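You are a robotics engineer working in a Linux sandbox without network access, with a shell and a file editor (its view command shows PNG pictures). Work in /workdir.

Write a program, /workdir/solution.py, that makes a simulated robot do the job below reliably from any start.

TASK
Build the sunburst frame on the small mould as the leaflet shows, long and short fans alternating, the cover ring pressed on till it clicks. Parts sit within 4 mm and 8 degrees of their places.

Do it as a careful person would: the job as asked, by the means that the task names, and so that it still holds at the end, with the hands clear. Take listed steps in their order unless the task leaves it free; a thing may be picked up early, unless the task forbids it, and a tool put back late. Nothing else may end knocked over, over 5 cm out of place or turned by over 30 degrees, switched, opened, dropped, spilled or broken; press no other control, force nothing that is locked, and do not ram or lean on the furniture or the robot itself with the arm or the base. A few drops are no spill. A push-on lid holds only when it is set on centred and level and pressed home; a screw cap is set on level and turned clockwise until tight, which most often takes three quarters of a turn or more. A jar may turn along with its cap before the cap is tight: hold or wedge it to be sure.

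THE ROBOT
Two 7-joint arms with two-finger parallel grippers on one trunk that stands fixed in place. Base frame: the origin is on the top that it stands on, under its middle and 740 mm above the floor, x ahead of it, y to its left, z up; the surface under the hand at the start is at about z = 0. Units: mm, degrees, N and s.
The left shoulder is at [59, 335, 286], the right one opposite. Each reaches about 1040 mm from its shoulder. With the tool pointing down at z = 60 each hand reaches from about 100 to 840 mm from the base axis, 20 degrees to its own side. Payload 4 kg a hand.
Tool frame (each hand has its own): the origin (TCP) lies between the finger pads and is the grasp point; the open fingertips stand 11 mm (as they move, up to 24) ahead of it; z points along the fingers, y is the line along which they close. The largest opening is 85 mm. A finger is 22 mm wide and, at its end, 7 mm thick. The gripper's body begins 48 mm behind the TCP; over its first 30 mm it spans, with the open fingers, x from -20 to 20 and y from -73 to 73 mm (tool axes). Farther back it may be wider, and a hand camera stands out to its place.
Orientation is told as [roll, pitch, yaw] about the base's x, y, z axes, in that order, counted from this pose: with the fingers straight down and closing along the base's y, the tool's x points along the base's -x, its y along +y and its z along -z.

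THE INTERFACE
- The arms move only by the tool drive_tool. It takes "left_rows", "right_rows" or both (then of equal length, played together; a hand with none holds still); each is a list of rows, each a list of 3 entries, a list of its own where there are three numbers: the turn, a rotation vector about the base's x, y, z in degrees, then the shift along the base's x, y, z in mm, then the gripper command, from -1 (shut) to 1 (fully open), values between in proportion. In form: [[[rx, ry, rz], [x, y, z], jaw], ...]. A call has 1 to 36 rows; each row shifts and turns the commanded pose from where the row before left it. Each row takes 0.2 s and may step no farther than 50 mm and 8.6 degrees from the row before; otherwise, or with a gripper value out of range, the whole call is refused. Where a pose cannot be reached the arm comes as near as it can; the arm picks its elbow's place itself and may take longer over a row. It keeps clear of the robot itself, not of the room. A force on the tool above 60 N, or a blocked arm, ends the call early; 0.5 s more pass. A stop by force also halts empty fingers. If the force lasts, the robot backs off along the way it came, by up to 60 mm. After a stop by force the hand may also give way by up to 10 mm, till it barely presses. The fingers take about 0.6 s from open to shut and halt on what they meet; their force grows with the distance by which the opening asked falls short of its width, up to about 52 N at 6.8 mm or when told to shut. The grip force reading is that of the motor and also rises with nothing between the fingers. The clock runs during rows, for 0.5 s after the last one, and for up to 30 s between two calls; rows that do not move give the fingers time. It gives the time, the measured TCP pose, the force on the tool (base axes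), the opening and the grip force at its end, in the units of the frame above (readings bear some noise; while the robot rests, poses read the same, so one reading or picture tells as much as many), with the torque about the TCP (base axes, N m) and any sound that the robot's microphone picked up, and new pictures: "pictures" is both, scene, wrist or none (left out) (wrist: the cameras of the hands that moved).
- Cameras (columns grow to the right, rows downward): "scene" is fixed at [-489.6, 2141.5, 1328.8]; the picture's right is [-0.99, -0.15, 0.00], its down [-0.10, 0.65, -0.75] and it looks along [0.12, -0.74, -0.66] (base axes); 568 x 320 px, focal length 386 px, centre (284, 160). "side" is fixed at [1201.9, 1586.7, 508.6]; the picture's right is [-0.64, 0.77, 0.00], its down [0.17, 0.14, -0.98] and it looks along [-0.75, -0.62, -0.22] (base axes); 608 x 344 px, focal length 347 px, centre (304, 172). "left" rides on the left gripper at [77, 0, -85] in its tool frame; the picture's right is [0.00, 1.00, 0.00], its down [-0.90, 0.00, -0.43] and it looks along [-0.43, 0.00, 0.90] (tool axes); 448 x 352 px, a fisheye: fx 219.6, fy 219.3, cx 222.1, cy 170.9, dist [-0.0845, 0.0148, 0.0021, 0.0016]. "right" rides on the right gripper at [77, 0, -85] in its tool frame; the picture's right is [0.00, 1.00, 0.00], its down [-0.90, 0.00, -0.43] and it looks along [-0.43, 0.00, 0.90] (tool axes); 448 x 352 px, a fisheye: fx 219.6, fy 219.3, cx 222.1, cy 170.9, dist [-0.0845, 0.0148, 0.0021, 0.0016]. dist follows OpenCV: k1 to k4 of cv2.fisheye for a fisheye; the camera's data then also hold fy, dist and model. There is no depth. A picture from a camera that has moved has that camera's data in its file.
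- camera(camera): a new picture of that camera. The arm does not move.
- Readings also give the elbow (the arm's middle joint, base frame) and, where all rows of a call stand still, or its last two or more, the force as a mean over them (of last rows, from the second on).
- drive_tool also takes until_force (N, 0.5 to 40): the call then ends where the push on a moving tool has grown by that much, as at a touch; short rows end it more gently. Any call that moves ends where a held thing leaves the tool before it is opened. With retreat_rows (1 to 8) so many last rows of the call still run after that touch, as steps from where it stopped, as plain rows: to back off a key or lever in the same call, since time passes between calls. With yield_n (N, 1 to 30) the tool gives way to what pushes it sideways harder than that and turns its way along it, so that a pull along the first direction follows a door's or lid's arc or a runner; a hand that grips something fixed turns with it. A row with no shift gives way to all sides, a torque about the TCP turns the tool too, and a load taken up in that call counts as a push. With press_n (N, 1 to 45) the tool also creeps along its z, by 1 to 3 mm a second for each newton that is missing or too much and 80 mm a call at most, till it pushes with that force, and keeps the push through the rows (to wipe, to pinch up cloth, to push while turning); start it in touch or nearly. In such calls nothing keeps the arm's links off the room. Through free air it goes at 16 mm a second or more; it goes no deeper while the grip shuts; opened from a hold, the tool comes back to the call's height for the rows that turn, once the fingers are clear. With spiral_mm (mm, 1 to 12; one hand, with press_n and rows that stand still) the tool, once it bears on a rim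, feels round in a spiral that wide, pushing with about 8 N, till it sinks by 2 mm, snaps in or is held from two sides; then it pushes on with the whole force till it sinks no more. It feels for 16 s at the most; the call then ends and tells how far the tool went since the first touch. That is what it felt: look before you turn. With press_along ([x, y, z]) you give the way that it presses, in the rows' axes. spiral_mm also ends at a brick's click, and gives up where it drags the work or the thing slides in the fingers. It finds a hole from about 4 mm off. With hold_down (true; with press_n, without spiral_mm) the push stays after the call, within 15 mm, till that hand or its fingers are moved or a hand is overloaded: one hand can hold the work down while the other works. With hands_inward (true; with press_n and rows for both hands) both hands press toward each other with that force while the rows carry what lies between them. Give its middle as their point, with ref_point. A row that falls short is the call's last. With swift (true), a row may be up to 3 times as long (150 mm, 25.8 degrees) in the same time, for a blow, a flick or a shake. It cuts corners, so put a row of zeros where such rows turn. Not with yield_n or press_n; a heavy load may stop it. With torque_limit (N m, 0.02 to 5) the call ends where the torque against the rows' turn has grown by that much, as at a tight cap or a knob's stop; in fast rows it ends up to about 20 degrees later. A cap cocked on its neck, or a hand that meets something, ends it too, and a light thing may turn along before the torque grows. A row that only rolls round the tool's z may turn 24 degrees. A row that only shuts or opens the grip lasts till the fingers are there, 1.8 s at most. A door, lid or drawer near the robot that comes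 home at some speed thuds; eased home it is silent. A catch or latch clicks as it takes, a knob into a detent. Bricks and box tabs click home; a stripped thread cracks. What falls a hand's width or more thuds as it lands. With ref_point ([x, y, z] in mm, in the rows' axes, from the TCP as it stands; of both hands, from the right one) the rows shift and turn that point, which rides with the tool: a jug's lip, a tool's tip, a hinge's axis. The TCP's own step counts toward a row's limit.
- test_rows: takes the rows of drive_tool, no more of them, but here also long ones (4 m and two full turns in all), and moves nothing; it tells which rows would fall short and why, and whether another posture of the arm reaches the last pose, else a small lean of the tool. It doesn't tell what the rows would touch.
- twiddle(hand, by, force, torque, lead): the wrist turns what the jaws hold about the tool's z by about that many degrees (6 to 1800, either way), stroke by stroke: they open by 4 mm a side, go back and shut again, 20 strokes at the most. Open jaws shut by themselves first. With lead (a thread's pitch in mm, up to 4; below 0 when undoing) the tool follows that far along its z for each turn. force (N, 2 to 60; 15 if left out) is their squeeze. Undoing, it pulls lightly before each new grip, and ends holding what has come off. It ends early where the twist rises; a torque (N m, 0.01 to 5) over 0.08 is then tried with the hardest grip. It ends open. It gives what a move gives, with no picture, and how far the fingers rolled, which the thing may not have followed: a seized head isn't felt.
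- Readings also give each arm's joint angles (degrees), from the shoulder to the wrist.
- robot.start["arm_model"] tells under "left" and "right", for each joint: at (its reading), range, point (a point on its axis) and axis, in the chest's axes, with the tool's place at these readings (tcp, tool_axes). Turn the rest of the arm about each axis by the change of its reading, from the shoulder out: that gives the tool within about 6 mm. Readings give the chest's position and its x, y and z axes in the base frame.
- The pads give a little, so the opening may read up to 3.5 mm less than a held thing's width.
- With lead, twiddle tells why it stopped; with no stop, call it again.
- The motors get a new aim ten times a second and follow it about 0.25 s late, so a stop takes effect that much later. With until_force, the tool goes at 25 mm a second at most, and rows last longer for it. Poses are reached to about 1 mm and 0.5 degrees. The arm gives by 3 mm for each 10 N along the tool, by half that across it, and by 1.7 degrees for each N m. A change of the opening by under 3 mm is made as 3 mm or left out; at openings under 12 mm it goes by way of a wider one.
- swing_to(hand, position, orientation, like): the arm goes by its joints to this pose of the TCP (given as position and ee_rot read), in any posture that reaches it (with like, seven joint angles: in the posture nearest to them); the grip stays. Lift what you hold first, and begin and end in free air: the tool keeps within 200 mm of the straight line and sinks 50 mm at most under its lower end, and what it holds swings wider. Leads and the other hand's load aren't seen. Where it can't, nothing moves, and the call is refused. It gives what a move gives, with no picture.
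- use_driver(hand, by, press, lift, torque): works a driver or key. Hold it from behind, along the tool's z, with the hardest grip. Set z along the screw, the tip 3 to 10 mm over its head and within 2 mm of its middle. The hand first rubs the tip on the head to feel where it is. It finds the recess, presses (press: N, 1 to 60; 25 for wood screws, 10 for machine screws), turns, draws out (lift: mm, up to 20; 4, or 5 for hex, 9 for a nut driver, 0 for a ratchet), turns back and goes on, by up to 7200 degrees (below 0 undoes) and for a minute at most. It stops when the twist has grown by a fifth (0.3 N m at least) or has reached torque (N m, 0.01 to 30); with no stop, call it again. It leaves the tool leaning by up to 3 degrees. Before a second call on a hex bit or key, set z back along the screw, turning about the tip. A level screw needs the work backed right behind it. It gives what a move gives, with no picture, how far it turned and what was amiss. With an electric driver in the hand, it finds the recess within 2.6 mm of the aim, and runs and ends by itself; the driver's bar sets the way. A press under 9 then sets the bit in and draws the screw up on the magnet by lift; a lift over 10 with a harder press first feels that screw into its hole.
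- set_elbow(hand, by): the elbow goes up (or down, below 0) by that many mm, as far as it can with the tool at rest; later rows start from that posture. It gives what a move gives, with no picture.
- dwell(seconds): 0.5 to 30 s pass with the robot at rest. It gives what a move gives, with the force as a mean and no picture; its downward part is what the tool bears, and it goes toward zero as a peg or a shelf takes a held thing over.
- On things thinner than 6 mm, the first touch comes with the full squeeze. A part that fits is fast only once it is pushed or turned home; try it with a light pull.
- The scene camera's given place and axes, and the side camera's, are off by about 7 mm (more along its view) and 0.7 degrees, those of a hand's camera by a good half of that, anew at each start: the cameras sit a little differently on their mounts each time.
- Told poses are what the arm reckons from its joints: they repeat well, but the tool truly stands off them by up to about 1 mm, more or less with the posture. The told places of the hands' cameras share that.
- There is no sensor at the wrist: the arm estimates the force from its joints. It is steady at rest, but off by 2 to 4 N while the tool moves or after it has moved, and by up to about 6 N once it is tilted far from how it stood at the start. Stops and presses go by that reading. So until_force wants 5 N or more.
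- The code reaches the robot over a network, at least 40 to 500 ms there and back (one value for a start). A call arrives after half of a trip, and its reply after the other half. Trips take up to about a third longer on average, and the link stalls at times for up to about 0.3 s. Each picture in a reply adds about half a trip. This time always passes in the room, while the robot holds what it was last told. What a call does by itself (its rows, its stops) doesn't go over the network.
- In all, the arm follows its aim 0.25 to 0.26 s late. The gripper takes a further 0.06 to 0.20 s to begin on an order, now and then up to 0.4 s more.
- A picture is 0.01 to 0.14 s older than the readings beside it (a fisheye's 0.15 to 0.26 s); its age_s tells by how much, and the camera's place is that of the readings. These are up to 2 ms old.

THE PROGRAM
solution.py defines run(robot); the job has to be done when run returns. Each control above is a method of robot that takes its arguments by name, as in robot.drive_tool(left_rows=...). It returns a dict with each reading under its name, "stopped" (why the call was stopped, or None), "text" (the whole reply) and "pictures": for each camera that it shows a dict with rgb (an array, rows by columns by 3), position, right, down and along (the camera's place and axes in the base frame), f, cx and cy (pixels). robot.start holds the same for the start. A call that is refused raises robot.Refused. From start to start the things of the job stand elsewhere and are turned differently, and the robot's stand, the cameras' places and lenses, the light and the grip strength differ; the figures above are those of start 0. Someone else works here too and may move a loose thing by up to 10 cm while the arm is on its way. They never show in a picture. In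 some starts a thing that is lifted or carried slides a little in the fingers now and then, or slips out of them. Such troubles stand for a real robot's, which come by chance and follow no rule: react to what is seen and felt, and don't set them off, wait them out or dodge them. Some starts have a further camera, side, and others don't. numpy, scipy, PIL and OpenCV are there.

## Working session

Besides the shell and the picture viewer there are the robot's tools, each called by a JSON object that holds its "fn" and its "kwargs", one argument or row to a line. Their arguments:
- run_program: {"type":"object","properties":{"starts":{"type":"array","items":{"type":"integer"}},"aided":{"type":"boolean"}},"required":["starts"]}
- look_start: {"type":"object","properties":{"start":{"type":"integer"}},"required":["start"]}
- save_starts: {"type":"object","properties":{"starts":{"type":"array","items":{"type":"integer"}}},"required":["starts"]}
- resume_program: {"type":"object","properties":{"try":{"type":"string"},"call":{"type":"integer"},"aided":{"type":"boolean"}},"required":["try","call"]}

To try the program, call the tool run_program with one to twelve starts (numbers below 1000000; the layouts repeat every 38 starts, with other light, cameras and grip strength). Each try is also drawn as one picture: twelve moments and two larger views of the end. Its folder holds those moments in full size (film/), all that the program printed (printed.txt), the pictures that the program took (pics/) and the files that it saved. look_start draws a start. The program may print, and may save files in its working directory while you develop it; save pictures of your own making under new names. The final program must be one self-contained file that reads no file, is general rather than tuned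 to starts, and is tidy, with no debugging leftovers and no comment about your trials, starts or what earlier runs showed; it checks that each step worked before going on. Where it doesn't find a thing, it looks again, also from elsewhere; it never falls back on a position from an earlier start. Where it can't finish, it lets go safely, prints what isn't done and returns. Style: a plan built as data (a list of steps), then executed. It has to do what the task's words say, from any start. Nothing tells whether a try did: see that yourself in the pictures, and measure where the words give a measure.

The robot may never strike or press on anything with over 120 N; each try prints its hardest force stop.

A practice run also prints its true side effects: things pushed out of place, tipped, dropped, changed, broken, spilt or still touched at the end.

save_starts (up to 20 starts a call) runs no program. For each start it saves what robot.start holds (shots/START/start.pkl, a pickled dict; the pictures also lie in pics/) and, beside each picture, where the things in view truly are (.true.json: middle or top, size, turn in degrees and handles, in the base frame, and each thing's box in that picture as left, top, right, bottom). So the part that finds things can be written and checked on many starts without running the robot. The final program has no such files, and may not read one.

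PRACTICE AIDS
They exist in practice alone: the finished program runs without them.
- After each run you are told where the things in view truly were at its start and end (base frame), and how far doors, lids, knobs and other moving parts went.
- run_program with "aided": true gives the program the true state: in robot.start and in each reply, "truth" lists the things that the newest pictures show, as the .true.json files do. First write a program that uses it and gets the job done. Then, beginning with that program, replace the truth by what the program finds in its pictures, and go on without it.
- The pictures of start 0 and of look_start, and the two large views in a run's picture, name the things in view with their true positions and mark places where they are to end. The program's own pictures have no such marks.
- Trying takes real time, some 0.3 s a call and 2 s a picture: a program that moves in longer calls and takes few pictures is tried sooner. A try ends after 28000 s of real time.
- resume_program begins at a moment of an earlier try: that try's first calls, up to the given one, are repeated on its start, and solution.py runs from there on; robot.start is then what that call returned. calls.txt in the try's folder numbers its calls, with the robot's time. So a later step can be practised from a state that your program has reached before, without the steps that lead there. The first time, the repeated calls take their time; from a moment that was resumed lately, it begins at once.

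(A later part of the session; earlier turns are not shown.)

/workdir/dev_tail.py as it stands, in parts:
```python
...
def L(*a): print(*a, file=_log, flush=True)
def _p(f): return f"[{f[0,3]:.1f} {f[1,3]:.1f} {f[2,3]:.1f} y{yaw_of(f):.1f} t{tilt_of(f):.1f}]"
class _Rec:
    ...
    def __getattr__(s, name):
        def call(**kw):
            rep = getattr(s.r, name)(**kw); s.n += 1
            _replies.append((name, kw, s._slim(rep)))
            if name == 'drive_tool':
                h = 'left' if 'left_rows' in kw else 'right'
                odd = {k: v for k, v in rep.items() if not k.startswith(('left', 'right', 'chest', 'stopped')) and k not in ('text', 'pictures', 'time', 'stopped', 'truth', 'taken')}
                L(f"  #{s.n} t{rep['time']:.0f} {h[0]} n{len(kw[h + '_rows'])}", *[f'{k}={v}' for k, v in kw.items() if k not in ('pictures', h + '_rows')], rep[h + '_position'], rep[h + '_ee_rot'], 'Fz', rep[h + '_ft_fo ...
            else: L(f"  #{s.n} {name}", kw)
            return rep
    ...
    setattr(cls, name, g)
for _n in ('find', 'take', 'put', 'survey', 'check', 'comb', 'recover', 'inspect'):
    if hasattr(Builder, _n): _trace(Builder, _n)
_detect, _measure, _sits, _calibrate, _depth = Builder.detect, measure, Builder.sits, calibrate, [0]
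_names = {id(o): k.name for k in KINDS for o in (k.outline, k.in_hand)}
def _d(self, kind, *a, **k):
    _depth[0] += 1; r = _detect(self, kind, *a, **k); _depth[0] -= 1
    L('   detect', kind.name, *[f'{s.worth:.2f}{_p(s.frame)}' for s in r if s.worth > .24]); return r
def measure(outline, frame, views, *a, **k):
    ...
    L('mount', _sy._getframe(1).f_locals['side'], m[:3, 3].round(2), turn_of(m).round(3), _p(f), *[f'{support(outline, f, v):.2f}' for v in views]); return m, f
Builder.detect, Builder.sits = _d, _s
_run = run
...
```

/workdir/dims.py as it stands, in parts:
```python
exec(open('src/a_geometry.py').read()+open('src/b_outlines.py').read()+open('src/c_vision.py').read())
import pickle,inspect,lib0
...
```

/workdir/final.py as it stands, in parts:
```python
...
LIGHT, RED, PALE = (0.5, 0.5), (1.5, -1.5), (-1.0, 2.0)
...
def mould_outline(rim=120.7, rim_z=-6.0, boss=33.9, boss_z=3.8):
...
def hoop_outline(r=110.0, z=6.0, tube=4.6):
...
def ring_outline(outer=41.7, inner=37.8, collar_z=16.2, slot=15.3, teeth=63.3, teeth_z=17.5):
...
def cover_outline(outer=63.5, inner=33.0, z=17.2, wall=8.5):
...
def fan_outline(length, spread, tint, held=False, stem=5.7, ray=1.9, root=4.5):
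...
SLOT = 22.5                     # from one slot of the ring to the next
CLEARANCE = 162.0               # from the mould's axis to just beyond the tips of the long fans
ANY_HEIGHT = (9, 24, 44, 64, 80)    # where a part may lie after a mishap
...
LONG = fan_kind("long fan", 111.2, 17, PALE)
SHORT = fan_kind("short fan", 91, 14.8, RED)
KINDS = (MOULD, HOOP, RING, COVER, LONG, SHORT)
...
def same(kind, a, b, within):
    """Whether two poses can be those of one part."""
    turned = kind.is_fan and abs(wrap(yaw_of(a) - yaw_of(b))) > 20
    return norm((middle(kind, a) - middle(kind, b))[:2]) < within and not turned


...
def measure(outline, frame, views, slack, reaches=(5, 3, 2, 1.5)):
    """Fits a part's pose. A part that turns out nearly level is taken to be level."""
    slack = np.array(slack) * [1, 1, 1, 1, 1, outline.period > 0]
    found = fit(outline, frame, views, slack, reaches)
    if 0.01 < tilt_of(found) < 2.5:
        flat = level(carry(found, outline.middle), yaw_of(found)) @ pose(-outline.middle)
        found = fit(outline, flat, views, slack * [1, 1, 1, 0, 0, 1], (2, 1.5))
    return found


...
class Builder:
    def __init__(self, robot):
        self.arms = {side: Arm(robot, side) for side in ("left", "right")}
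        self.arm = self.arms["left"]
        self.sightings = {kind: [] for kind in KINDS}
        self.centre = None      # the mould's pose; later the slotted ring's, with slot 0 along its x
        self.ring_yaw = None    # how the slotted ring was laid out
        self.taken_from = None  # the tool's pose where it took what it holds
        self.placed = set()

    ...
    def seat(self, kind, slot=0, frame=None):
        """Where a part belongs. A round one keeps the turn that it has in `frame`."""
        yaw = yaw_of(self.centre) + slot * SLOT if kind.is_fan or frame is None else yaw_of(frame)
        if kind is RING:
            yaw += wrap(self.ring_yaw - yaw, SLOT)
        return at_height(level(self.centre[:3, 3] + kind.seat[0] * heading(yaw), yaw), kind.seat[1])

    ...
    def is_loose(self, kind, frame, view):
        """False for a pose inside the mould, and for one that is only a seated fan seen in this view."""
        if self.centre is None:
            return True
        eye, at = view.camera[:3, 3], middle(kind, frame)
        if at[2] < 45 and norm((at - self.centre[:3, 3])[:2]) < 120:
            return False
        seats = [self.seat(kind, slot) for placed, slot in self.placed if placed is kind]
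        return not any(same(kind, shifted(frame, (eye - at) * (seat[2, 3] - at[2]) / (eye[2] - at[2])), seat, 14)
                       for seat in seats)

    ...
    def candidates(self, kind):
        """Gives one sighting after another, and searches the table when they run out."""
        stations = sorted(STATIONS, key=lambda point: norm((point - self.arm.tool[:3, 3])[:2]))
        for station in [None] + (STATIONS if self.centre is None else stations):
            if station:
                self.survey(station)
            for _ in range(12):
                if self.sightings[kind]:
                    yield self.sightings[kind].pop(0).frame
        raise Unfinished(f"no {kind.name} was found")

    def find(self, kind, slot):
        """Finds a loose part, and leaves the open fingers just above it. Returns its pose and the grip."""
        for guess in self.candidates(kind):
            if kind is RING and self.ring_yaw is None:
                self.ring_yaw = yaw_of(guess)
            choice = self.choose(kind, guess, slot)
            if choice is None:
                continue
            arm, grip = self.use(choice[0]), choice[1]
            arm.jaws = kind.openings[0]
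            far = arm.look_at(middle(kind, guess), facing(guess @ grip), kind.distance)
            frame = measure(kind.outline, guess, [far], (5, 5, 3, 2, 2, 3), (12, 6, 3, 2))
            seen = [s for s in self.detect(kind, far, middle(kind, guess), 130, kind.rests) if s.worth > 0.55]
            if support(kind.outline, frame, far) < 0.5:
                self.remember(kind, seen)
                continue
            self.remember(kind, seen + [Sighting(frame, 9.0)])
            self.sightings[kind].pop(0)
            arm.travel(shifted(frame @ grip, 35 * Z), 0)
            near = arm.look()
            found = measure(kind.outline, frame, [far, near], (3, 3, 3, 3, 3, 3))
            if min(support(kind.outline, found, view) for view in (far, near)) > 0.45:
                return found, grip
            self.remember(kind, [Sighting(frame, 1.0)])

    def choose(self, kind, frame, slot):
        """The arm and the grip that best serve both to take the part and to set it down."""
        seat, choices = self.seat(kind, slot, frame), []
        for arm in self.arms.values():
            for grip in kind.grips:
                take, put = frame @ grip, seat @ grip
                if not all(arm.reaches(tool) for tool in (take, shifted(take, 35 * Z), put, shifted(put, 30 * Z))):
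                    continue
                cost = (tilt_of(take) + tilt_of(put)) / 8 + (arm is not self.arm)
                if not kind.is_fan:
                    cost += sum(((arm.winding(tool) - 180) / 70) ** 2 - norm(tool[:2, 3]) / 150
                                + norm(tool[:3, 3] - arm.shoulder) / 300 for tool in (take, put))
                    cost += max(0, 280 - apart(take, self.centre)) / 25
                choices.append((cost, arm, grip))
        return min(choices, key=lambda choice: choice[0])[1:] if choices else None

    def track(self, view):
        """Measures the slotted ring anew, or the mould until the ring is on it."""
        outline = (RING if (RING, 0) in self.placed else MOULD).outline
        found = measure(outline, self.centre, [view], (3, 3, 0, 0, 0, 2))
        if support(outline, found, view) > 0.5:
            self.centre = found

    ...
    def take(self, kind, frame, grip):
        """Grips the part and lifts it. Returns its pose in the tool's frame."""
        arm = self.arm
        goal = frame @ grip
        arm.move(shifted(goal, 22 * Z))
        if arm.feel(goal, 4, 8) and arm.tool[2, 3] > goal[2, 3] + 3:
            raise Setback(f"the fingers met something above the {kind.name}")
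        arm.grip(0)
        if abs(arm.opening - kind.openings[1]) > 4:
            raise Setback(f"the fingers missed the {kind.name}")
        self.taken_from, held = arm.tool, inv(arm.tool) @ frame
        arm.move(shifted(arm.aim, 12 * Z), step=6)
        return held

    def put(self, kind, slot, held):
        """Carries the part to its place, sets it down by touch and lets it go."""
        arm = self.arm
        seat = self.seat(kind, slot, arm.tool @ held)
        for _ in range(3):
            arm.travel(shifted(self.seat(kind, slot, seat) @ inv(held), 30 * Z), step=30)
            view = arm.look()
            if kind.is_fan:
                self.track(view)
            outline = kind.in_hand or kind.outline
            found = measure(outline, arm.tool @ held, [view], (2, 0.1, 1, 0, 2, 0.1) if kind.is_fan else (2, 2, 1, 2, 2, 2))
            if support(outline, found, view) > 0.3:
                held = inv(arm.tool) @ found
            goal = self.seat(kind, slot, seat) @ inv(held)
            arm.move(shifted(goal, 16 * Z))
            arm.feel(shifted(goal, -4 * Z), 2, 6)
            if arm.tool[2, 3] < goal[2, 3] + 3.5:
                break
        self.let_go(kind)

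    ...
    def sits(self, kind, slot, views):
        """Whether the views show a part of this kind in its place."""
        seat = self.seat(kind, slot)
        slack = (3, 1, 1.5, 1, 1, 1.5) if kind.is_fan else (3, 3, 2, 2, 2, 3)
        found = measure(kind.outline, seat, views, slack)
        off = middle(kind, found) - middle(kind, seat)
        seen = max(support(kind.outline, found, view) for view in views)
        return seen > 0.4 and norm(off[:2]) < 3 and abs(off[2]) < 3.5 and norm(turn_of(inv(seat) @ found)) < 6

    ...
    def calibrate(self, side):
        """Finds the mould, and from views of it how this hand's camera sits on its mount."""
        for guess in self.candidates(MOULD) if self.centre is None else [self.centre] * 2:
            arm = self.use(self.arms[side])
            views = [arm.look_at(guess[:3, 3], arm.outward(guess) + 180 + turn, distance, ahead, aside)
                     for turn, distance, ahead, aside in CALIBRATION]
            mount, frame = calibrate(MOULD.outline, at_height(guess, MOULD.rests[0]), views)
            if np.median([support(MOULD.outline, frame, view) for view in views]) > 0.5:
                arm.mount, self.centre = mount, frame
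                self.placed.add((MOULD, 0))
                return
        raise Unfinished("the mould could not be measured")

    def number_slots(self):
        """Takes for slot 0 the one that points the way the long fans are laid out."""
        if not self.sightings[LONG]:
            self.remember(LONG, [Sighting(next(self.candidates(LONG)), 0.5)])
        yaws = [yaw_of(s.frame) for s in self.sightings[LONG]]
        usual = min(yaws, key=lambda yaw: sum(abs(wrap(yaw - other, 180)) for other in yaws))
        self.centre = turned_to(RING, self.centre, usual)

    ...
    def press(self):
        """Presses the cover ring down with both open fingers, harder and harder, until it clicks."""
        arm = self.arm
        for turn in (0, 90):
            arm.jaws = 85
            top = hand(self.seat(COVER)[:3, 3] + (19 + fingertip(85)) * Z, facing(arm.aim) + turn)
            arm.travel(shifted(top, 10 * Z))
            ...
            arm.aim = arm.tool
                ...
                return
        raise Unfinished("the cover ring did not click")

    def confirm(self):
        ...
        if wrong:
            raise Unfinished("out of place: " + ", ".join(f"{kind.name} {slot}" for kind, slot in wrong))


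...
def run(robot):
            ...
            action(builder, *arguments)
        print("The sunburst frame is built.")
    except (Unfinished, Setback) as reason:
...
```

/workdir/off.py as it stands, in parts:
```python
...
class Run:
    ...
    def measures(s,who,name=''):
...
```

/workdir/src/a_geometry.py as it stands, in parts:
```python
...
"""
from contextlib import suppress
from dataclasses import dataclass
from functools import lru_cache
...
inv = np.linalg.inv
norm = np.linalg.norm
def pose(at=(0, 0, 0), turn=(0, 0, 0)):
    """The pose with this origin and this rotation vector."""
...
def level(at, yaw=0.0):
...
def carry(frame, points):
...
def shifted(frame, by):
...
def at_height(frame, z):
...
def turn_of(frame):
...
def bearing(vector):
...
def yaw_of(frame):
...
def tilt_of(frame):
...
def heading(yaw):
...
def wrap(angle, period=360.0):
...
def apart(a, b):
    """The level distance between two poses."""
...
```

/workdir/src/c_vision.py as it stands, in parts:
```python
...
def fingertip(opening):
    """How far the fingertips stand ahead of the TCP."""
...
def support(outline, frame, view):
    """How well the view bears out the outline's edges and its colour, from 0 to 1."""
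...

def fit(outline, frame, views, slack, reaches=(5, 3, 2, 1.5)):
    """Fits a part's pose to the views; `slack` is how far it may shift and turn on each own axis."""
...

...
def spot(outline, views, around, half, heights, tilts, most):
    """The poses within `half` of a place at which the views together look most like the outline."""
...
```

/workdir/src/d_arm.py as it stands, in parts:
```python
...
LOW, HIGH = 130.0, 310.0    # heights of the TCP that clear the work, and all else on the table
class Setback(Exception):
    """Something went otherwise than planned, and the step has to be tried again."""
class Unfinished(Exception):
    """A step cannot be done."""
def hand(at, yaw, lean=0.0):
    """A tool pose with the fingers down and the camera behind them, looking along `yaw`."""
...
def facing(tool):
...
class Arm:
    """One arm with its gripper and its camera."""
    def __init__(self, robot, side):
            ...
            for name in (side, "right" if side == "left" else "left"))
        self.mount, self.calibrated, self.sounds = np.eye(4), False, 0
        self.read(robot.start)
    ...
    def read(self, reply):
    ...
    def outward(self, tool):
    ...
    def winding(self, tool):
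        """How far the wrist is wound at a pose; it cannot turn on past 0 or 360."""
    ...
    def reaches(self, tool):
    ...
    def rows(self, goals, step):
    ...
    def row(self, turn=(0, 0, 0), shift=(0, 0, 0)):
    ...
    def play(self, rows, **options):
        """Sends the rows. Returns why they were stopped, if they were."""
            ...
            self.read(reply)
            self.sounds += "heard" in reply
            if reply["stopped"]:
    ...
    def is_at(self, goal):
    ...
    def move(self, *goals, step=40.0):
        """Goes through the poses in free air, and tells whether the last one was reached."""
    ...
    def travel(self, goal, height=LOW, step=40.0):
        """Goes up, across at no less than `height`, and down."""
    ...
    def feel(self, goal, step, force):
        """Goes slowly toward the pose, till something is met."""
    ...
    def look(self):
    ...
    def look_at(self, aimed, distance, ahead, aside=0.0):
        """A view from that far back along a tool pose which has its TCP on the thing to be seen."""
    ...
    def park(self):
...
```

```bash
cd /workdir && tail -45 runs/010_start1/log.txt | cut -c1-200; cat x_cover.py; grep -h "left the\|no longer\|slip" runs/*/log.txt | cut -c1-300 | head
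```

```text
  #19 t674 r n12 [639.2, -226.6, 143.8] [-0.1, -0.2, -157.5] Fz 0.2 op 54.3  
  #20 camera {'camera': 'right'}
   detect cover ring 0.91[686.3 -207.2 9.9 y0.0 t0.0] 0.26[564.6 -134.8 9.8 y-0.0 t0.0]
  #21 t677 r n6 [704.8, -251.6, 78.9] [0.0, 0.0, -157.5] Fz -0.4 op 54.3  
  #22 camera {'camera': 'right'}
   measure find cover ring [686.6 -207.3 9.5 y-0.0 t0.0] d [ 0.2 -0.1 -0.4] [ 0.  0. -0.] sup 0.91 0.76
take cover ring [686.6 -207.3 9.5 y-0.0 t0.0] [18.2 -43.9 34.2 y22.5 t0.0]
  #23 t679 r n2 [704.8, -250.7, 65.8] [0.0, 0.0, -157.5] Fz 1.2 op 54.3  
  #24 t681 r n6 until_force=8 [704.5, -251.1, 43.7] [0.0, 0.0, -157.5] Fz -0.6 op 54.3  
  #25 t683 r n2 [704.7, -251.2, 44.2] [0.0, 0.0, -157.5] Fz -1.1 op 36.9  
  #26 t684 r n4 [705.0, -251.4, 56.2] [0.1, 0.0, -157.5] Fz -0.8 op 36.9  
put cover ring 0 [0.0 -47.5 34.7 y22.5 t0.0]
  #27 t688 r n12 [598.1, -120.2, 159.5] [0.0, 0.0, -157.5] Fz -0.5 op 36.9  
  #28 camera {'camera': 'right'}
   measure track slotted ring [557.4 -19.4 57.0 y89.8 t0.0] d [ 0.2 -0.8  0. ] [ 0.   0.  -0.1] sup 0.44
  #29 t690 r n6 [575.7, -63.1, 134.4] [0.0, 0.0, -157.5] Fz 1.5 op 36.9  
  #30 camera {'camera': 'right'}
   measure put cover ring [558.3 -19.4 100.0 y0.0 t0.0] d [ 0.8 -0.2  0.3] [0. 0. 0.] sup 0.83
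  #31 t692 r n2 [575.0, -63.1, 120.0] [0.0, 0.0, -157.5] Fz -0.2 op 36.9  
  #32 t695 r n10 until_force=6 [574.8, -63.3, 105.4] [0.0, 0.0, -157.5] Fz 0.9 op 36.5 stopped in row 10 (right hand): the force on the tool changed by as much as was asked; the comm {'stopped in row 
  #33 t697 r n2 [574.9, -63.3, 105.4] [0.0, 0.0, -157.5] Fz 0.6 op 48.5  
  #34 t698 r n3 [575.2, -63.4, 120.1] [0.0, 0.0, -157.5] Fz -1.3 op 48.5  
check cover ring 0
  #35 t700 r n6 [510.7, -38.3, 172.3] [0.0, 0.0, -157.5] Fz 0.4 op 48.5  
  #36 camera {'camera': 'right'}
   measure check cover ring [556.7 -19.6 70.8 y89.8 t0.0] d [-0.2  0.7  0.8] [ 0.  0. -0.] sup 0.91
  #37 t703 r n6 [557.4, -19.6, 124.8] [0.1, 0.0, -157.5] Fz 0.5 op 80.4  
  #38 camera {'camera': 'right'}
  #39 t707 r n20 until_force=6 [557.9, -19.4, 102.6] [0.0, 0.0, -157.5] Fz 4.2 op 80.4 stopped in row 13 (right hand): the force on the tool changed by as much as was asked; the comm {'stopped in row 
  #40 camera {'camera': 'right'}
  #41 t711 r n12 press_n=15 [558.5, -18.9, 103.1] [0.0, 0.4, -157.5] Fz 15.0 op 78.8  
  #42 camera {'camera': 'right'}
  #43 t714 r n12 press_n=30 [558.6, -18.0, 102.7] [0.2, 0.1, -157.4] Fz 0.5 op 80.0 stopped in row 6 (right hand): the held thing left the tool; the commanded pose is now the meas {'heard': 'snap', 's
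  #44 camera {'camera': 'right'}
  #45 t717 r n12 press_n=45 [558.1, -15.6, 99.6] [0.8, 0.5, -157.3] Fz 44.2 op 84.0  
  #46 camera {'camera': 'right'}
  #47 t719 r n5 [557.3, -15.2, 102.3] [-0.1, 0.2, -157.2] Fz 0.4 op 80.0 stopped in row 2 (right hand): the held thing left the tool; the commanded pose is now the meas {'stopped in row 2 (right hand)
  #48 t721 r n4 [557.0, -18.8, 139.7] [0.3, 0.0, -157.6] Fz 0.5 op 80.0  
  #49 t723 r n5 [511.0, -38.5, 171.4] [0.3, 0.0, -157.6] Fz -1.4 op 80.0  
  #50 camera {'camera': 'right'}
   measure run cover ring [557.0 -19.1 69.4 y89.8 t0.0] d [ 0.3  0.4 -0.6] [ 0.  0. -0.] sup 0.91
  #51 t727 r n15 [575.6, -66.1, 216.4] [0.0, 0.0, -67.3] Fz 0.4 op 80.0  
  #52 camera {'camera': 'right'}
   measure run cover ring [557.1 -19.1 70.0 y89.8 t0.0] d [ 0.3  0.3 -0. ] [0. 0. 0.] sup 0.89
  #53 t733 r n19 [363.4, -484.4, 309.7] [0.2, -0.2, -179.9] Fz -0.3 op 80.0  

def run(robot):
    robot.start.setdefault('arm_model', {'left': {'point': [0, [58.9, 335.3, 0]]}, 'right': {'point': [0, [60.9, -335.3, 0]]}})
    b = Builder(robot)
    b.arms['left'].mount = pose([-1.2, -0.6, 3.9], [-0.2, 0.4, 0.18]); b.arms['right'].mount = pose([-2.8, 0.4, -5.9], [-0.55, 0.43, -0.11])
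    b.arms['left'].parked = True
    b.centre = level((555.2, -20, 57), 89.6); b.placed = {(MOULD, 0), (HOOP, 0), (RING, 0)} | {(LONG if s % 2 == 0 else SHORT, s) for s in range(16)}
    arm = b.use(b.arms['right'])
    for turn in (-135, -45, 45, 135):
        v = arm.look_at(b.centre[:3, 3], arm.outward(b.centre) + 180 + turn, 120, 100); b.track(v)
    v = arm.look_at(b.centre[:3, 3], arm.outward(b.centre) + 180, 250, 30)
    b.install(COVER)
    c = b.centre[:3, 3]; yaw = facing(arm.aim)
    arm.jaws = 80
    arm.travel(hand((c[0], c[1], 125), yaw)); arm.look()
    arm.feel(hand((c[0], c[1], 85), yaw), 2, 6); arm.look()
    for n in (15, 30, 45):
        r = arm.play([arm.row()] * 12, press_n=n); print(n, r['text'][:100], r['text'][-300:], r['right_ft_force']); arm.look()
    arm.aim = arm.tool
    for _ in range(2):
        try: arm.travel(hand((c[0], c[1], 140), yaw))
        except Setback as e: print(e)
    v = arm.look_at(c, yaw, 115); measure(COVER, b.seat(COVER, 0), [v], (3, 3, 3), 2)
    v = arm.look_at(c, yaw + 90, 160); measure(COVER, b.seat(COVER, 0), [v], (3, 3, 3), 2)
    arm.park()
  #43 t714 r n12 press_n=30 [558.6, -18.0, 102.7] [0.2, 0.1, -157.4] Fz 0.5 op 80.0 stopped in row 6 (right hand): the held thing left the tool; the commanded pose is now the meas {'heard': 'snap', 'stopped in row 6 (right hand)': 'the held thing left the tool; the commanded pose is now the measured
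  #47 t719 r n5 [557.3, -15.2, 102.3] [-0.1, 0.2, -157.2] Fz 0.4 op 80.0 stopped in row 2 (right hand): the held thing left the tool; the commanded pose is now the meas {'stopped in row 2 (right hand)': 'the held thing left the tool; the commanded pose is now the measured one'}
```

```bash
cd /workdir && python3 - <<'E'
def sub(f, a, b):
    s=open(f).read(); assert s.count(a)==1,(f,a,s.count(a)); open(f,'w').write(s.replace(a,b))
D='src/d_arm.py'
sub(D,"self.mount, self.calibrated, self.sounds = np.eye(4), False, 0","self.mount, self.calibrated, self.sounds = np.eye(4), False, []")
sub(D,'''self.sounds += "heard" in reply''','''self.sounds += [reply["heard"]] if "heard" in reply else []''')
sub('src/a_geometry.py',"from contextlib import suppress\n","from collections import Counter\nfrom contextlib import suppress\n")
E
cat > src/e_builder.py <<'E'
# ---------------------------------------------------------------- the parts and how to hold them

SLOT = 22.5                     # from one slot of the ring to the next
CLEARANCE = 162.0               # from the mould's axis to just beyond the tips of the long fans
ANY_HEIGHT = range(1, 92, 7)    # how a part may lie after a mishap
ANY_TILT = (10, 20, 30)


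@dataclass(eq=False)
class Kind:
    name: str
    outline: Outline
    rests: tuple                # the heights at which it lies as laid out
    seat: tuple = ()            # its place: distance from the mould's axis, and height
    grips: tuple = ()           # tool poses in the part's frame
    openings: tuple = ()        # to come around it, when shut on it, and to let it go
    distance: float = 115.0     # from how far it is looked at
    in_hand: Outline = None     # its outline in the fingers, where that differs

    @property
    def is_fan(self):
        return self.outline.period == 360


def wall_grips(radius, height):
    return tuple(hand(radius * heading(a) + height * Z, a + side)
                 for a in np.arange(16) * SLOT for side in (-90, 90))


def fan_kind(name, *shape):
    grips = tuple(hand((x, 0, 11 * abs(np.sin(np.radians(lean))) - 5), 0, lean) @ pose(-fingertip(12) * Z)
                  for x in (37, 45, 31.5) for lean in (0, -8, 8, -16, 16, -24, 24))
    return Kind(name, fan_outline(*shape), (22, 9), (45.3, 68), grips, (27, 11.9, 21),
                in_hand=fan_outline(*shape, held=True))


MOULD = Kind("mould", mould_outline(), (57,))
HOOP = Kind("hoop", hoop_outline(), (9,), (0, 54), wall_grips(110.5, 25.5), (40, 12.5, 24), 190)
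RING = Kind("slotted ring", ring_outline(), (9,), (0, 57), wall_grips(48.5, 30.5), (48, 28.3, 40), 135)
COVER = Kind("cover ring", cover_outline(), (9,), (0, 70.5), wall_grips(47.5, 34.2), (54, 36.7, 48), 135)
LONG = fan_kind("long fan", 111.2, 17, CREAM, STRAW)
SHORT = fan_kind("short fan", 91, 14.8, RED, RED)
KINDS = (MOULD, HOOP, RING, COVER, LONG, SHORT)

# Points of the table over which the hands search, and how the hand stands to a point (ahead, aside)
# for the three views of a search. Then the views that calibrate a camera (turn, distance, ahead, aside).
STATIONS = [(x, y, 0) for x in (560, 380, 700) for y in (0, 280, -280, 540, -540)]
TRIANGLE = [(-25, -50), (-25, 50), (50, 0)]
CALIBRATION = [(-135, 55, 50, 0), (-70, 170, 20, 50), (0, 55, 40, 30),
               (0, 110, 0, -50), (70, 190, 50, -30), (135, 55, 50, 0)]


def middle(kind, frame):
    return carry(frame, kind.outline.middle)


def levelled(outline, frame):
    return level(carry(frame, outline.middle), yaw_of(frame)) @ pose(-outline.middle)


def same(kind, a, b, within):
    """Whether two poses can be those of one part."""
    turned = kind.is_fan and abs(wrap(yaw_of(a) - yaw_of(b))) > 20
    return norm((middle(kind, a) - middle(kind, b))[:2]) < within and not turned


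def measure(outline, frame, views, slack):
    """Fits a part's pose. A part that turns out nearly level is taken to be level."""
    slack = np.array(slack) * [1, 1, 1, 1, 1, outline.period > 0]
    found = fit(outline, frame, views, slack, (5, 3, 2, 1.5))
    if 0.01 < tilt_of(found) < 2.5:
        found = fit(outline, levelled(outline, found), views, slack * [1, 1, 1, 0, 0, 1], (2, 1.5))
    return found


@dataclass(eq=False)
class Sighting:
    frame: np.ndarray
    worth: float


def best_fit(outline, starts, view, slack):
    """Fits a part from several starting poses; the first one counts unless another is clearly better."""
    fits = [Sighting(frame, support(outline, frame, view))
            for frame in (measure(outline, start, [view], slack) for start in starts)]
    return max(fits, key=lambda found: found.worth + 0.05 * (found is fits[0]))


@dataclass(eq=False)
class Attempt:
    """One go at taking a part."""
    kind: Kind
    frame: np.ndarray
    arm: Arm
    grip: np.ndarray


# ---------------------------------------------------------------- the work

class Builder:
    def __init__(self, robot):
        self.arms = {side: Arm(robot, side) for side in ("left", "right")}
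        self.arm = self.arms["left"]
        self.sightings = {kind: [] for kind in KINDS}
        self.laid_out = {}      # where the first part of each kind was found
        self.centre = None      # the mould's pose; later the slotted ring's, with slot 0 along its x
        self.placed = set()     # (kind, slot) of the parts seen in their places
        self.attempts = []
        self.pressed = False

    def use(self, arm):
        for other in self.arms.values():
            if other is not arm:
                other.park()
        self.arm = arm
        return arm

    def seat(self, kind, slot=0, frame=None):
        """Where a part belongs. A round one keeps the turn that it has in `frame`."""
        yaw = yaw_of(self.centre) + slot * SLOT if kind.is_fan or frame is None else yaw_of(frame)
        if kind is RING and RING in self.laid_out:
            yaw += wrap(yaw_of(self.laid_out[RING]) - yaw, SLOT)
        return at_height(level(self.centre[:3, 3] + kind.seat[0] * heading(yaw), yaw), kind.seat[1])

    def tried(self, kind, frame):
        """The earlier attempts at a part that lies so."""
        return [old for old in self.attempts if old.kind is kind and same(kind, old.frame, frame, 8)]

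    # ------------------------------------------------------------ finding

    def is_loose(self, kind, frame, view):
        """False for a pose inside the mould, and for one that is only a seated fan seen in this view."""
        if self.centre is None:
            return True
        eye, at = view.camera[:3, 3], middle(kind, frame)
        if at[2] < 45 and norm((at - self.centre[:3, 3])[:2]) < 110:
            return False
        seats = [self.seat(kind, slot) for placed, slot in self.placed if placed is kind]
        return not any(same(kind, shifted(frame, (eye - at) * (seat[2, 3] - at[2]) / (eye[2] - at[2])), seat, 10)
                       for seat in seats)

    def detect(self, kind, views, around, half, heights, tilts=()):
        """The loose parts of a kind around a point. Of several views, two have to show a part."""
        lean = 6 if tilts else 0
        frames = [measure(kind.outline, frame, views, (5, 5, 5, lean, lean, 3))
                  for frame in spot(kind.outline, views, around, half, heights, tilts, 20 if kind.is_fan else 3)]
        return [Sighting(frame, sorted(support(kind.outline, frame, view) for view in views)[-2:][0])
                for frame in frames if self.is_loose(kind, frame, views[0])]

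    def remember(self, kind, sightings):
        """Keeps the surest sighting of each part."""
        kept = []
        for sighting in sorted(sightings + self.sightings[kind], key=lambda s: -s.worth):
            if not any(same(kind, sighting.frame, other.frame, 15) for other in kept):
                kept.append(sighting)
        self.sightings[kind] = kept

    def views_of(self, point, height):
        """Three views of the table around a point."""
        point = np.multiply(point, (1, 1, 0))
        arm = self.use(min(self.arms.values(), key=lambda one: norm(point - one.shoulder) - 150 * (one is self.arm)))
        arm.jaws = 85
        return [arm.look_at(hand(point, 180), height, ahead, aside) for ahead, aside in TRIANGLE]

    def survey(self, sought, station):
        """Looks at the table from high above."""
        views = self.views_of(station, HIGH)
        for kind in KINDS:
            if kind.is_fan or (kind, 0) not in self.placed:
                heights = ANY_HEIGHT if kind is sought and kind in self.laid_out else kind.rests
                self.remember(kind, [Sighting(s.frame, 0.6 * s.worth)
                                     for s in self.detect(kind, views, station, 380, heights)
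                                     if s.worth > (0.4 if kind is SHORT else 0.6)])

    def note_strays(self, kind, views, point):
        """Looks for parts that lie anyhow. One that lies where none was known is the next to be taken."""
        found = [s for s in self.detect(kind, views, point, 130, ANY_HEIGHT, ANY_TILT) if s.worth > 0.55]
        for sighting in found:
            sighting.worth += not any(same(kind, sighting.frame, old.frame, 6) for old in self.sightings[kind])
        self.remember(kind, found)

    def comb(self, kind, slot, point):
        """Looks closely for a part that has gone astray near a point. It may have fallen into its place."""
        views = self.views_of(point, kind.distance + 85)
        if not self.accept(kind, slot, views):
            self.note_strays(kind, views, point)

    def candidates(self, kind):
        """Gives one sighting after another, those on top first, and searches the table when they run out."""
        stations = sorted(STATIONS, key=lambda point: norm((point - self.arm.tool[:3, 3])[:2]))
        for station in [None] + (STATIONS if self.centre is None else stations):
            if station:
                self.survey(kind, station)
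            for _ in range(12):
                if self.sightings[kind]:
                    best = max(self.sightings[kind], key=lambda s: (s.worth + max(0, s.frame[2, 3] - 26) / 100
                                                                    - 0.6 * len(self.tried(kind, s.frame))))
                    self.sightings[kind].remove(best)
                    yield best.frame
        raise Unfinished(f"no {kind.name} was found")

    def find(self, kind, slot):
        """Finds a loose part, and leaves the open fingers just above it. Returns its pose and the grip."""
        for guess in self.candidates(kind):
            choice = self.choose(kind, guess, slot)
            if choice is None:
                continue
            arm, grip = self.use(choice[0]), choice[1]
            arm.jaws = kind.openings[len(self.tried(kind, guess)) % 2 * 2]
            aimed = guess @ grip
            far = arm.look_at(shifted(aimed, middle(kind, guess) - aimed[:3, 3]), kind.distance, 50)
            seen = self.detect(kind, [far], middle(kind, guess), 130, kind.rests)
            starts = [guess] + [s.frame for s in seen if same(kind, s.frame, guess, 15)]
            part = best_fit(kind.outline, starts, far, (5, 5, 3, 2, 2, 3))
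            self.remember(kind, [s for s in seen if s.worth > 0.7])
            if part.worth < 0.55:
                continue
            self.sightings[kind] = [s for s in self.sightings[kind] if not same(kind, s.frame, part.frame, 15)]
            self.attempts.append(Attempt(kind, part.frame, arm, grip))
            arm.travel(shifted(part.frame @ grip, 35 * Z), 0)
            views = [far, arm.look()]
            frame = measure(kind.outline, part.frame, views, (3, 3, 3, 3, 3, 3))
            if min(support(kind.outline, frame, view) for view in views) > 0.5:
                self.laid_out.setdefault(kind, frame)
                return frame, grip
            self.comb(kind, slot, middle(kind, frame))
            raise Setback(f"the {kind.name} was not where it had been seen")

    def choose(self, kind, frame, slot):
        """The arm and the grip that best serve both to take the part and to set it down."""
        seat, tried, choices = self.seat(kind, slot, frame), self.tried(kind, frame), []
        for arm in self.arms.values():
            for grip in kind.grips:
                take, put = frame @ grip, seat @ grip
                if not all(arm.reaches(tool) for tool in (take, shifted(take, 35 * Z), put, shifted(put, 30 * Z))):
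                    continue
                cost = (tilt_of(take) + tilt_of(put)) / 8 + (arm is not self.arm)
                for old in tried:
                    nearby = norm(carry(grip, 23 * Z) - carry(old.grip, 23 * Z)) < (4 if kind.is_fan else 45)
                    cost += 2 * nearby + 0.6 * (old.arm is arm)
                if not kind.is_fan:
                    cost += sum(((arm.winding(tool) - 180) / 70) ** 2 - norm(tool[:2, 3]) / 150
                                + norm(tool[:3, 3] - arm.shoulder) / 300 for tool in (take, put))
                    cost += max(0, 280 - apart(take, self.centre)) / 25
                choices.append((round(cost, 2), arm, grip))
        return min(choices, key=lambda choice: choice[0])[1:] if choices else None

    def track(self, view):
        """Measures the slotted ring anew, or the mould until the ring is on it."""
        outline = (RING if (RING, 0) in self.placed else MOULD).outline
        found = measure(outline, self.centre, [view], (3, 3, 0, 0, 0, 2))
        if support(outline, found, view) > 0.6:
            self.centre = found

    # ------------------------------------------------------------ handling

    def holds(self, kind):
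        return self.arm.jaws == 0 and abs(self.arm.opening - kind.openings[1]) < 4

    def take(self, kind, frame, grip):
        """Grips the part, and lifts it clear and level. Returns its pose in the tool's frame."""
        arm, goal = self.arm, frame @ grip
        arm.move(shifted(goal, 33 * Z))
        arm.feel(goal, 4, 8)
        if not arm.is_at(goal):
            raise Setback(f"the fingers did not get around the {kind.name}")
        arm.grip(0)
        if not self.holds(kind):
            raise Setback(f"the fingers missed the {kind.name}")
        held = inv(arm.tool) @ frame
        arm.move(shifted(arm.aim, 12 * Z), step=6)
        offsets = carry(frame, kind.outline.point) - self.centre[:3, 3]
        overhung = CLEARANCE - norm(offsets[:, :2], axis=1).min()
        if overhung > 0 and middle(kind, frame)[2] < 45:
            arm.move(shifted(arm.aim, overhung * heading(bearing(offsets.mean(0)))), step=10)
        if tilt_of(frame) > 1:
            arm.move(at_height(levelled(kind.outline, arm.aim @ held) @ inv(held), LOW + 10), step=15)
        return held

    def in_hand(self, kind, held, view):
        """Measures anew how the part lies in the fingers, where it may have slid."""
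        starts = [view.tool @ pose((x, 0, 23), tip * Y) @ pose(-23 * Z) @ held
                  for x in (0, -6, 6) for tip in (0, -7, 7)]
        slack = (2, 0.1, 1, 0, 2, 0.1) if kind.is_fan else (2, 2, 1, 2, 2, 2)
        part = best_fit(kind.in_hand or kind.outline, starts, view, slack)
        return inv(view.tool) @ part.frame if part.worth > 0.4 else held

    def put(self, kind, slot, held):
        """Carries the part to its place, sets it down by touch and lets it go."""
        arm = self.arm
        goal = self.seat(kind, slot, arm.tool @ held) @ inv(held)
        arm.travel(shifted(goal, 30 * Z), step=30)
        for _ in range(2):
            view = arm.look()
            if kind.is_fan:
                self.track(view)
            held = self.in_hand(kind, held, view)
            goal = self.seat(kind, slot, arm.tool @ held) @ inv(held)
            if not arm.move(shifted(goal, 28 * Z)) or not self.holds(kind):
                break
            arm.feel(shifted(goal, -4 * Z), 2.5, 6)
            if apart(arm.tool, goal) < 3 and arm.tool[2, 3] < goal[2, 3] + 3.5:
                return self.let_go(kind)
            arm.move(shifted(goal, 30 * Z), step=15)
        raise Setback(f"the {kind.name} did not go into its place")

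    def let_go(self, kind):
        self.arm.grip(kind.openings[2])
        self.arm.move(shifted(self.arm.aim, 20 * Z), step=10)

    def lay_down(self, kind, tool):
        """Sets the held part down, by touch, with the hand at about this pose."""
        with suppress(Setback):
            self.arm.travel(shifted(tool, 30 * Z), step=30)
            self.arm.feel(shifted(tool, -4 * Z), 2.5, 6)
        self.let_go(kind)

    # ------------------------------------------------------------ checking

    def sits(self, kind, slot, views):
        """Whether the views show a part of this kind in its place."""
        seat = self.seat(kind, slot)
        found = measure(kind.outline, seat, views, (3, 1, 1.5, 1, 1, 1.5) if kind.is_fan else (3, 3, 2, 2, 2, 3))
        off = middle(kind, found) - middle(kind, seat)
        seen = max(support(kind.outline, found, view) for view in views)
        return seen > 0.5 and norm(off[:2]) < 3 and abs(off[2]) < 3.5 and norm(turn_of(inv(seat) @ found)) < 6

    def accept(self, kind, slot, views):
        """Counts a part as placed if the views show it so."""
        if self.sits(kind, slot, views):
            self.placed.add((kind, slot))
            self.attempts.clear()
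            if kind is RING:
                self.centre = self.seat(RING)
                self.track(views[-1])
        return (kind, slot) in self.placed

    def check(self, kind, slot):
        """Looks at a part that has been set down; if in doubt, also from other sides."""
        arm, views = self.arm, []
        arm.move(shifted(arm.aim, 25 * Z))
        arm.jaws = 60
        for yaw in facing(arm.aim) + np.array([0, 50, -50]):
            views.append(arm.look_at(hand(self.centre[:3, 3], yaw), kind.distance - 10, 85 if kind.is_fan else 50))
            self.track(views[-1])
            if self.accept(kind, slot, views):
                return True
        return False

    def inspect(self):
        """Looks at the work from four sides. Returns the views, and the parts that are out of place."""
        arm, views = self.arm, []
        arm.jaws = 85
        for yaw in arm.outward(self.centre) + np.array([45, 135, 225, 315]):
            views.append(arm.look_at(hand(self.centre[:3, 3], yaw), 125, 85))
            self.track(views[-1])
        return views, {(kind, slot) for kind, slot in self.placed
                       if kind not in (MOULD, RING) and not self.sits(kind, slot, views)}

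    # ------------------------------------------------------------ the steps; each does nothing once it is done

    def calibrate(self, side):
        """Finds the mould, and from views of it how this hand's camera sits on its mount."""
        arm = self.arms[side]
        guesses = self.candidates(MOULD) if self.centre is None else iter([self.centre] * 2)
        while not arm.calibrated:
            guess = next(guesses, None)
            if guess is None:
                raise Unfinished("the mould could not be measured")
            self.use(arm)
            views = [arm.look_at(hand(guess[:3, 3], arm.outward(guess) + 180 + turn), distance, ahead, aside)
                     for turn, distance, ahead, aside in CALIBRATION]
            mount, frame = calibrate(MOULD.outline, at_height(guess, MOULD.rests[0]), views)
            if np.median([support(MOULD.outline, frame, view) for view in views]) > 0.5:
                arm.mount, arm.calibrated, self.centre = mount, True, frame
                self.placed.add((MOULD, 0))

    def number_slots(self):
        """Takes for slot 0 the one that points the way the long fans are laid out."""
        if LONG in self.laid_out:
            return
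        if not self.sightings[LONG]:
            self.remember(LONG, [Sighting(next(self.candidates(LONG)), 0.5)])
        usual = min(self.sightings[LONG], key=lambda one: sum(
            other.worth * abs(wrap(yaw_of(one.frame) - yaw_of(other.frame), 180)) for other in self.sightings[LONG]))
        turn = wrap(yaw_of(usual.frame) - yaw_of(self.centre))
        self.centre = self.centre @ pose(turn=(turn - wrap(turn, SLOT)) * Z)

    def install(self, kind, slot=0):
        """Brings one part to its place. After a mishap it looks for the part, ready for the next try."""
        if (kind, slot) in self.placed:
            return
        frame, grip = self.find(kind, slot)
        try:
            self.put(kind, slot, self.take(kind, frame, grip))
        except Setback:
            still_held = self.holds(kind)
            if still_held:
                self.lay_down(kind, frame @ grip)
            else:
                self.let_go(kind)
            self.comb(kind, slot, middle(kind, self.arm.tool @ inv(grip)))
            if still_held and kind.is_fan:
                self.audit()
            raise
        if not self.check(kind, slot):
            self.comb(kind, slot, middle(kind, self.seat(kind, slot)))
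            raise Setback(f"the {kind.name} does not sit in its place")

    def uncover(self):
        """If the cover ring has come to lie loose on the fans, puts it back on the mat."""
        if COVER in self.laid_out and any(s.frame[2, 3] > 25 for s in self.sightings[COVER]):
            frame, grip = self.find(COVER, 0)
            home = level(self.laid_out[COVER][:3, 3], yaw_of(frame))
            try:
                self.take(COVER, frame, grip)
            finally:
                self.lay_down(COVER, home @ grip)
                self.sightings[COVER] = [Sighting(home, 1.0)]

    def audit(self):
        """Before the cover goes on: fans that have shifted are marked to be set again."""
        if (COVER, 0) in self.placed:
            return
        views, wrong = self.inspect()
        wrong = {(kind, slot) for kind, slot in wrong if kind.is_fan}
        self.placed -= wrong
        for kind in {kind for kind, _ in wrong}:
            self.note_strays(kind, views, self.centre[:3, 3])
        if wrong:
            raise Setback("fans have shifted")

    def press(self):
        """Presses the cover ring down with both open fingers, harder and harder, until it clicks."""
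        arm = self.arm
        if self.pressed:
            return
        arm.jaws = 85
        top = hand(self.seat(COVER)[:3, 3] + (19 + fingertip(85)) * Z, facing(arm.aim))
        arm.travel(shifted(top, 12 * Z))
        arm.sounds.clear()
        arm.feel(shifted(top, -5 * Z), 2, 6)
        for force in (15, 25, 35, 45):
            if not self.pressed:
                arm.play([arm.row()] * 10, press_n=force)
                self.pressed = any(word in sound for sound in arm.sounds for word in ("snap", "click"))
        arm.aim = arm.tool
        arm.play(arm.rows([shifted(top, 30 * Z)], 10))
        arm.aim = arm.tool
        if not self.pressed:
            arm.travel(shifted(top, 60 * Z) @ pose(turn=90 * Z))
            raise Setback("the cover ring did not click")

    def confirm(self):
        wrong = self.inspect()[1]
        if wrong:
            raise Unfinished("out of place: " + ", ".join(sorted(f"{kind.name} {slot}" for kind, slot in wrong)))


# ---------------------------------------------------------------- the plan

RETRIES = 6
PLAN = [
    ("measure the mould with the left hand", Builder.calibrate, "left"),
    ("measure the mould with the right hand", Builder.calibrate, "right"),
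    ("lay the hoop on the mould", Builder.install, HOOP),
    ("set the slotted ring over the boss", Builder.install, RING),
    ("number the slots", Builder.number_slots),
    *[(f"lay a long fan in slot {slot}", Builder.install, LONG, slot) for slot in range(0, 16, 2)],
    *[(f"lay a short fan in slot {slot}", Builder.install, SHORT, slot) for slot in range(1, 16, 2)],
    ("keep the fans uncovered", Builder.uncover),
    ("check the fans", Builder.audit),
    ("set the cover ring on", Builder.install, COVER),
    ("press the cover ring till it clicks", Builder.press),
    ("check the frame", Builder.confirm),
]


def run(robot):
    """Works through the plan. After a setback it takes up the first step that is not done."""
    builder, setbacks, number = Builder(robot), Counter(), 0
    try:
        while number < len(PLAN):
            _, action, *arguments = PLAN[number]
            try:
                action(builder, *arguments)
                number += 1
            except Setback as setback:
                setbacks[number] += 1
                if setbacks[number] > RETRIES:
                    raise Unfinished(setback) from setback
                number = 0
        print("The sunburst frame is built.")
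    except Unfinished as reason:
        print(f"Stopped: {reason}. Not done:", "; ".join(step[0] for step in PLAN[number:]))
    for arm in builder.arms.values():
        with suppress(Setback):
            arm.park()
E
python3 - <<'E'
import re
s=open('/workdir/src/c_vision.py').read()
s=s.replace("def fit(outline, frame, views, slack, reaches=(5, 3, 2, 1.5)):","def fit(outline, frame, views, slack, reaches):")
open('/workdir/src/c_vision.py','w').write(s)
s=open('/workdir/dev_tail.py').read()
s=s.replace("""('find', 'take', 'put', 'survey', 'check', 'comb', 'recover', 'inspect')""","""('find', 'take', 'put', 'survey', 'check', 'comb', 'lay_down', 'inspect', 'note_strays', 'press')""")
s=s.replace("not k.startswith(('left', 'right', 'chest', 'stopped'))","not k.startswith(('left', 'right', 'chest', 'stopped'))")
s=s.replace("for s in r if s.worth > .24]","for s in r if s.worth > .4]")
s=s.replace("Builder.detect, Builder.sits = _d, _s","""_best = best_fit
def best_fit(outline, starts, view, slack):
    _depth[0] += 1; r = _best(outline, starts, view, slack); _depth[0] -= 1; d = inv(starts[0]) @ r.frame
    L('   measure', _sy._getframe(1).f_code.co_name.replace('find', 'far'), _names[id(outline)], _p(r.frame), 'd', (carry(d, outline.middle) - outline.middle).round(1), turn_of(d).round(1), 'sup', f'{r.worth:.2f}'); return r
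_rep = Setback.__init__
def _si(self, *a): L('  ** setback', *a); Exception.__init__(self, *a)
Setback.__init__ = _si
Builder.detect, Builder.sits = _d, _s""")
open('/workdir/dev_tail.py','w').write(s)
E
./mk.sh; python3 -m pyflakes final.py 2>/dev/null | head
cat > t6.py <<'E'
from off import *
import time
class R: pass
r=Run(11,4); rob=R(); rob.start=r.rep[0][2]; b=Builder(rob)
for a in b.arms.values(): print(a.side,a.shoulder,a.neighbour)
n=r.measures('sits','fan')[5][0]; i=r.cams.index(n); views=[r.view(c) for c in r.cams[i+1:i+4]]
b.centre=[f for m,k,f in r.measures('track') if m==n][0]
for k in (LONG,SHORT,COVER,RING,HOOP):
    t=time.time(); o=b.detect(k,views,(613,-78,0),130,ANY_HEIGHT,ANY_TILT); print(k.name,round(time.time()-t,1),[(round(s.worth,2),s.frame[:3,3].round().tolist(),round(yaw_of(s.frame)),round(tilt_of(s.frame))) for s in o if s.worth>.35])
import resource; print(resource.getrusage(0).ru_maxrss/1e3)
E
python3 t6.py | sed 's/np.float64//g'
```

```text
1004 final.py
left [ 56.2 334.  285.8] [  60.4 -335.2  285.8]
right [  60.4 -335.2  285.8] [ 56.2 334.  285.8]
long fan 7.0 [((0.85), [588.0, -53.0, 62.0], -44, 3), ((0.96), [554.0, -67.0, 67.0], -88, 0), ((0.85), [554.0, -57.0, 67.0], -89, 15), ((0.78), [528.0, -47.0, 61.0], -134, 24), ((0.91), [526.0, 9.0, 64.0], 136, 4), ((0.37), [550.0, 93.0, 52.0], -80, 30), ((0.43), [482.0, 51.0, 64.0], -43, 9), ((0.45), [745.0, -172.0, 19.0], 151, 23), ((0.49), [480.0, 56.0, 54.0], -51, 32), ((0.48), [511.0, -16.0, 88.0], 52, 33), ((0.4), [532.0, -56.0, 84.0], -7, 33), ((0.43), [551.0, -139.0, 54.0], 160, 5), ((0.43), [563.0, -137.0, 60.0], 22, 7), ((0.38), [555.0, 67.0, 61.0], -93, 11), ((0.49), [555.0, -132.0, 58.0], 90, 31), ((0.41), [480.0, -98.0, 66.0], 49, 6)]
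short fan 5.1 [((0.38), [556.0, 0.0, 72.0], -109, 17), ((0.36), [542.0, 3.0, 73.0], -68, 4), ((0.47), [765.0, -207.0, 21.0], 120, 22)]
cover ring 2.2 [((0.97), [687.0, -208.0, 11.0], 0, 0), ((0.44), [553.0, -25.0, 69.0], 0, 11)]
slotted ring 8.0 [((0.97), [555.0, -20.0, 57.0], 0, 0)]
hoop 3.0 [((0.94), [558.0, -21.0, 55.0], 0, 0)]
237.124
```

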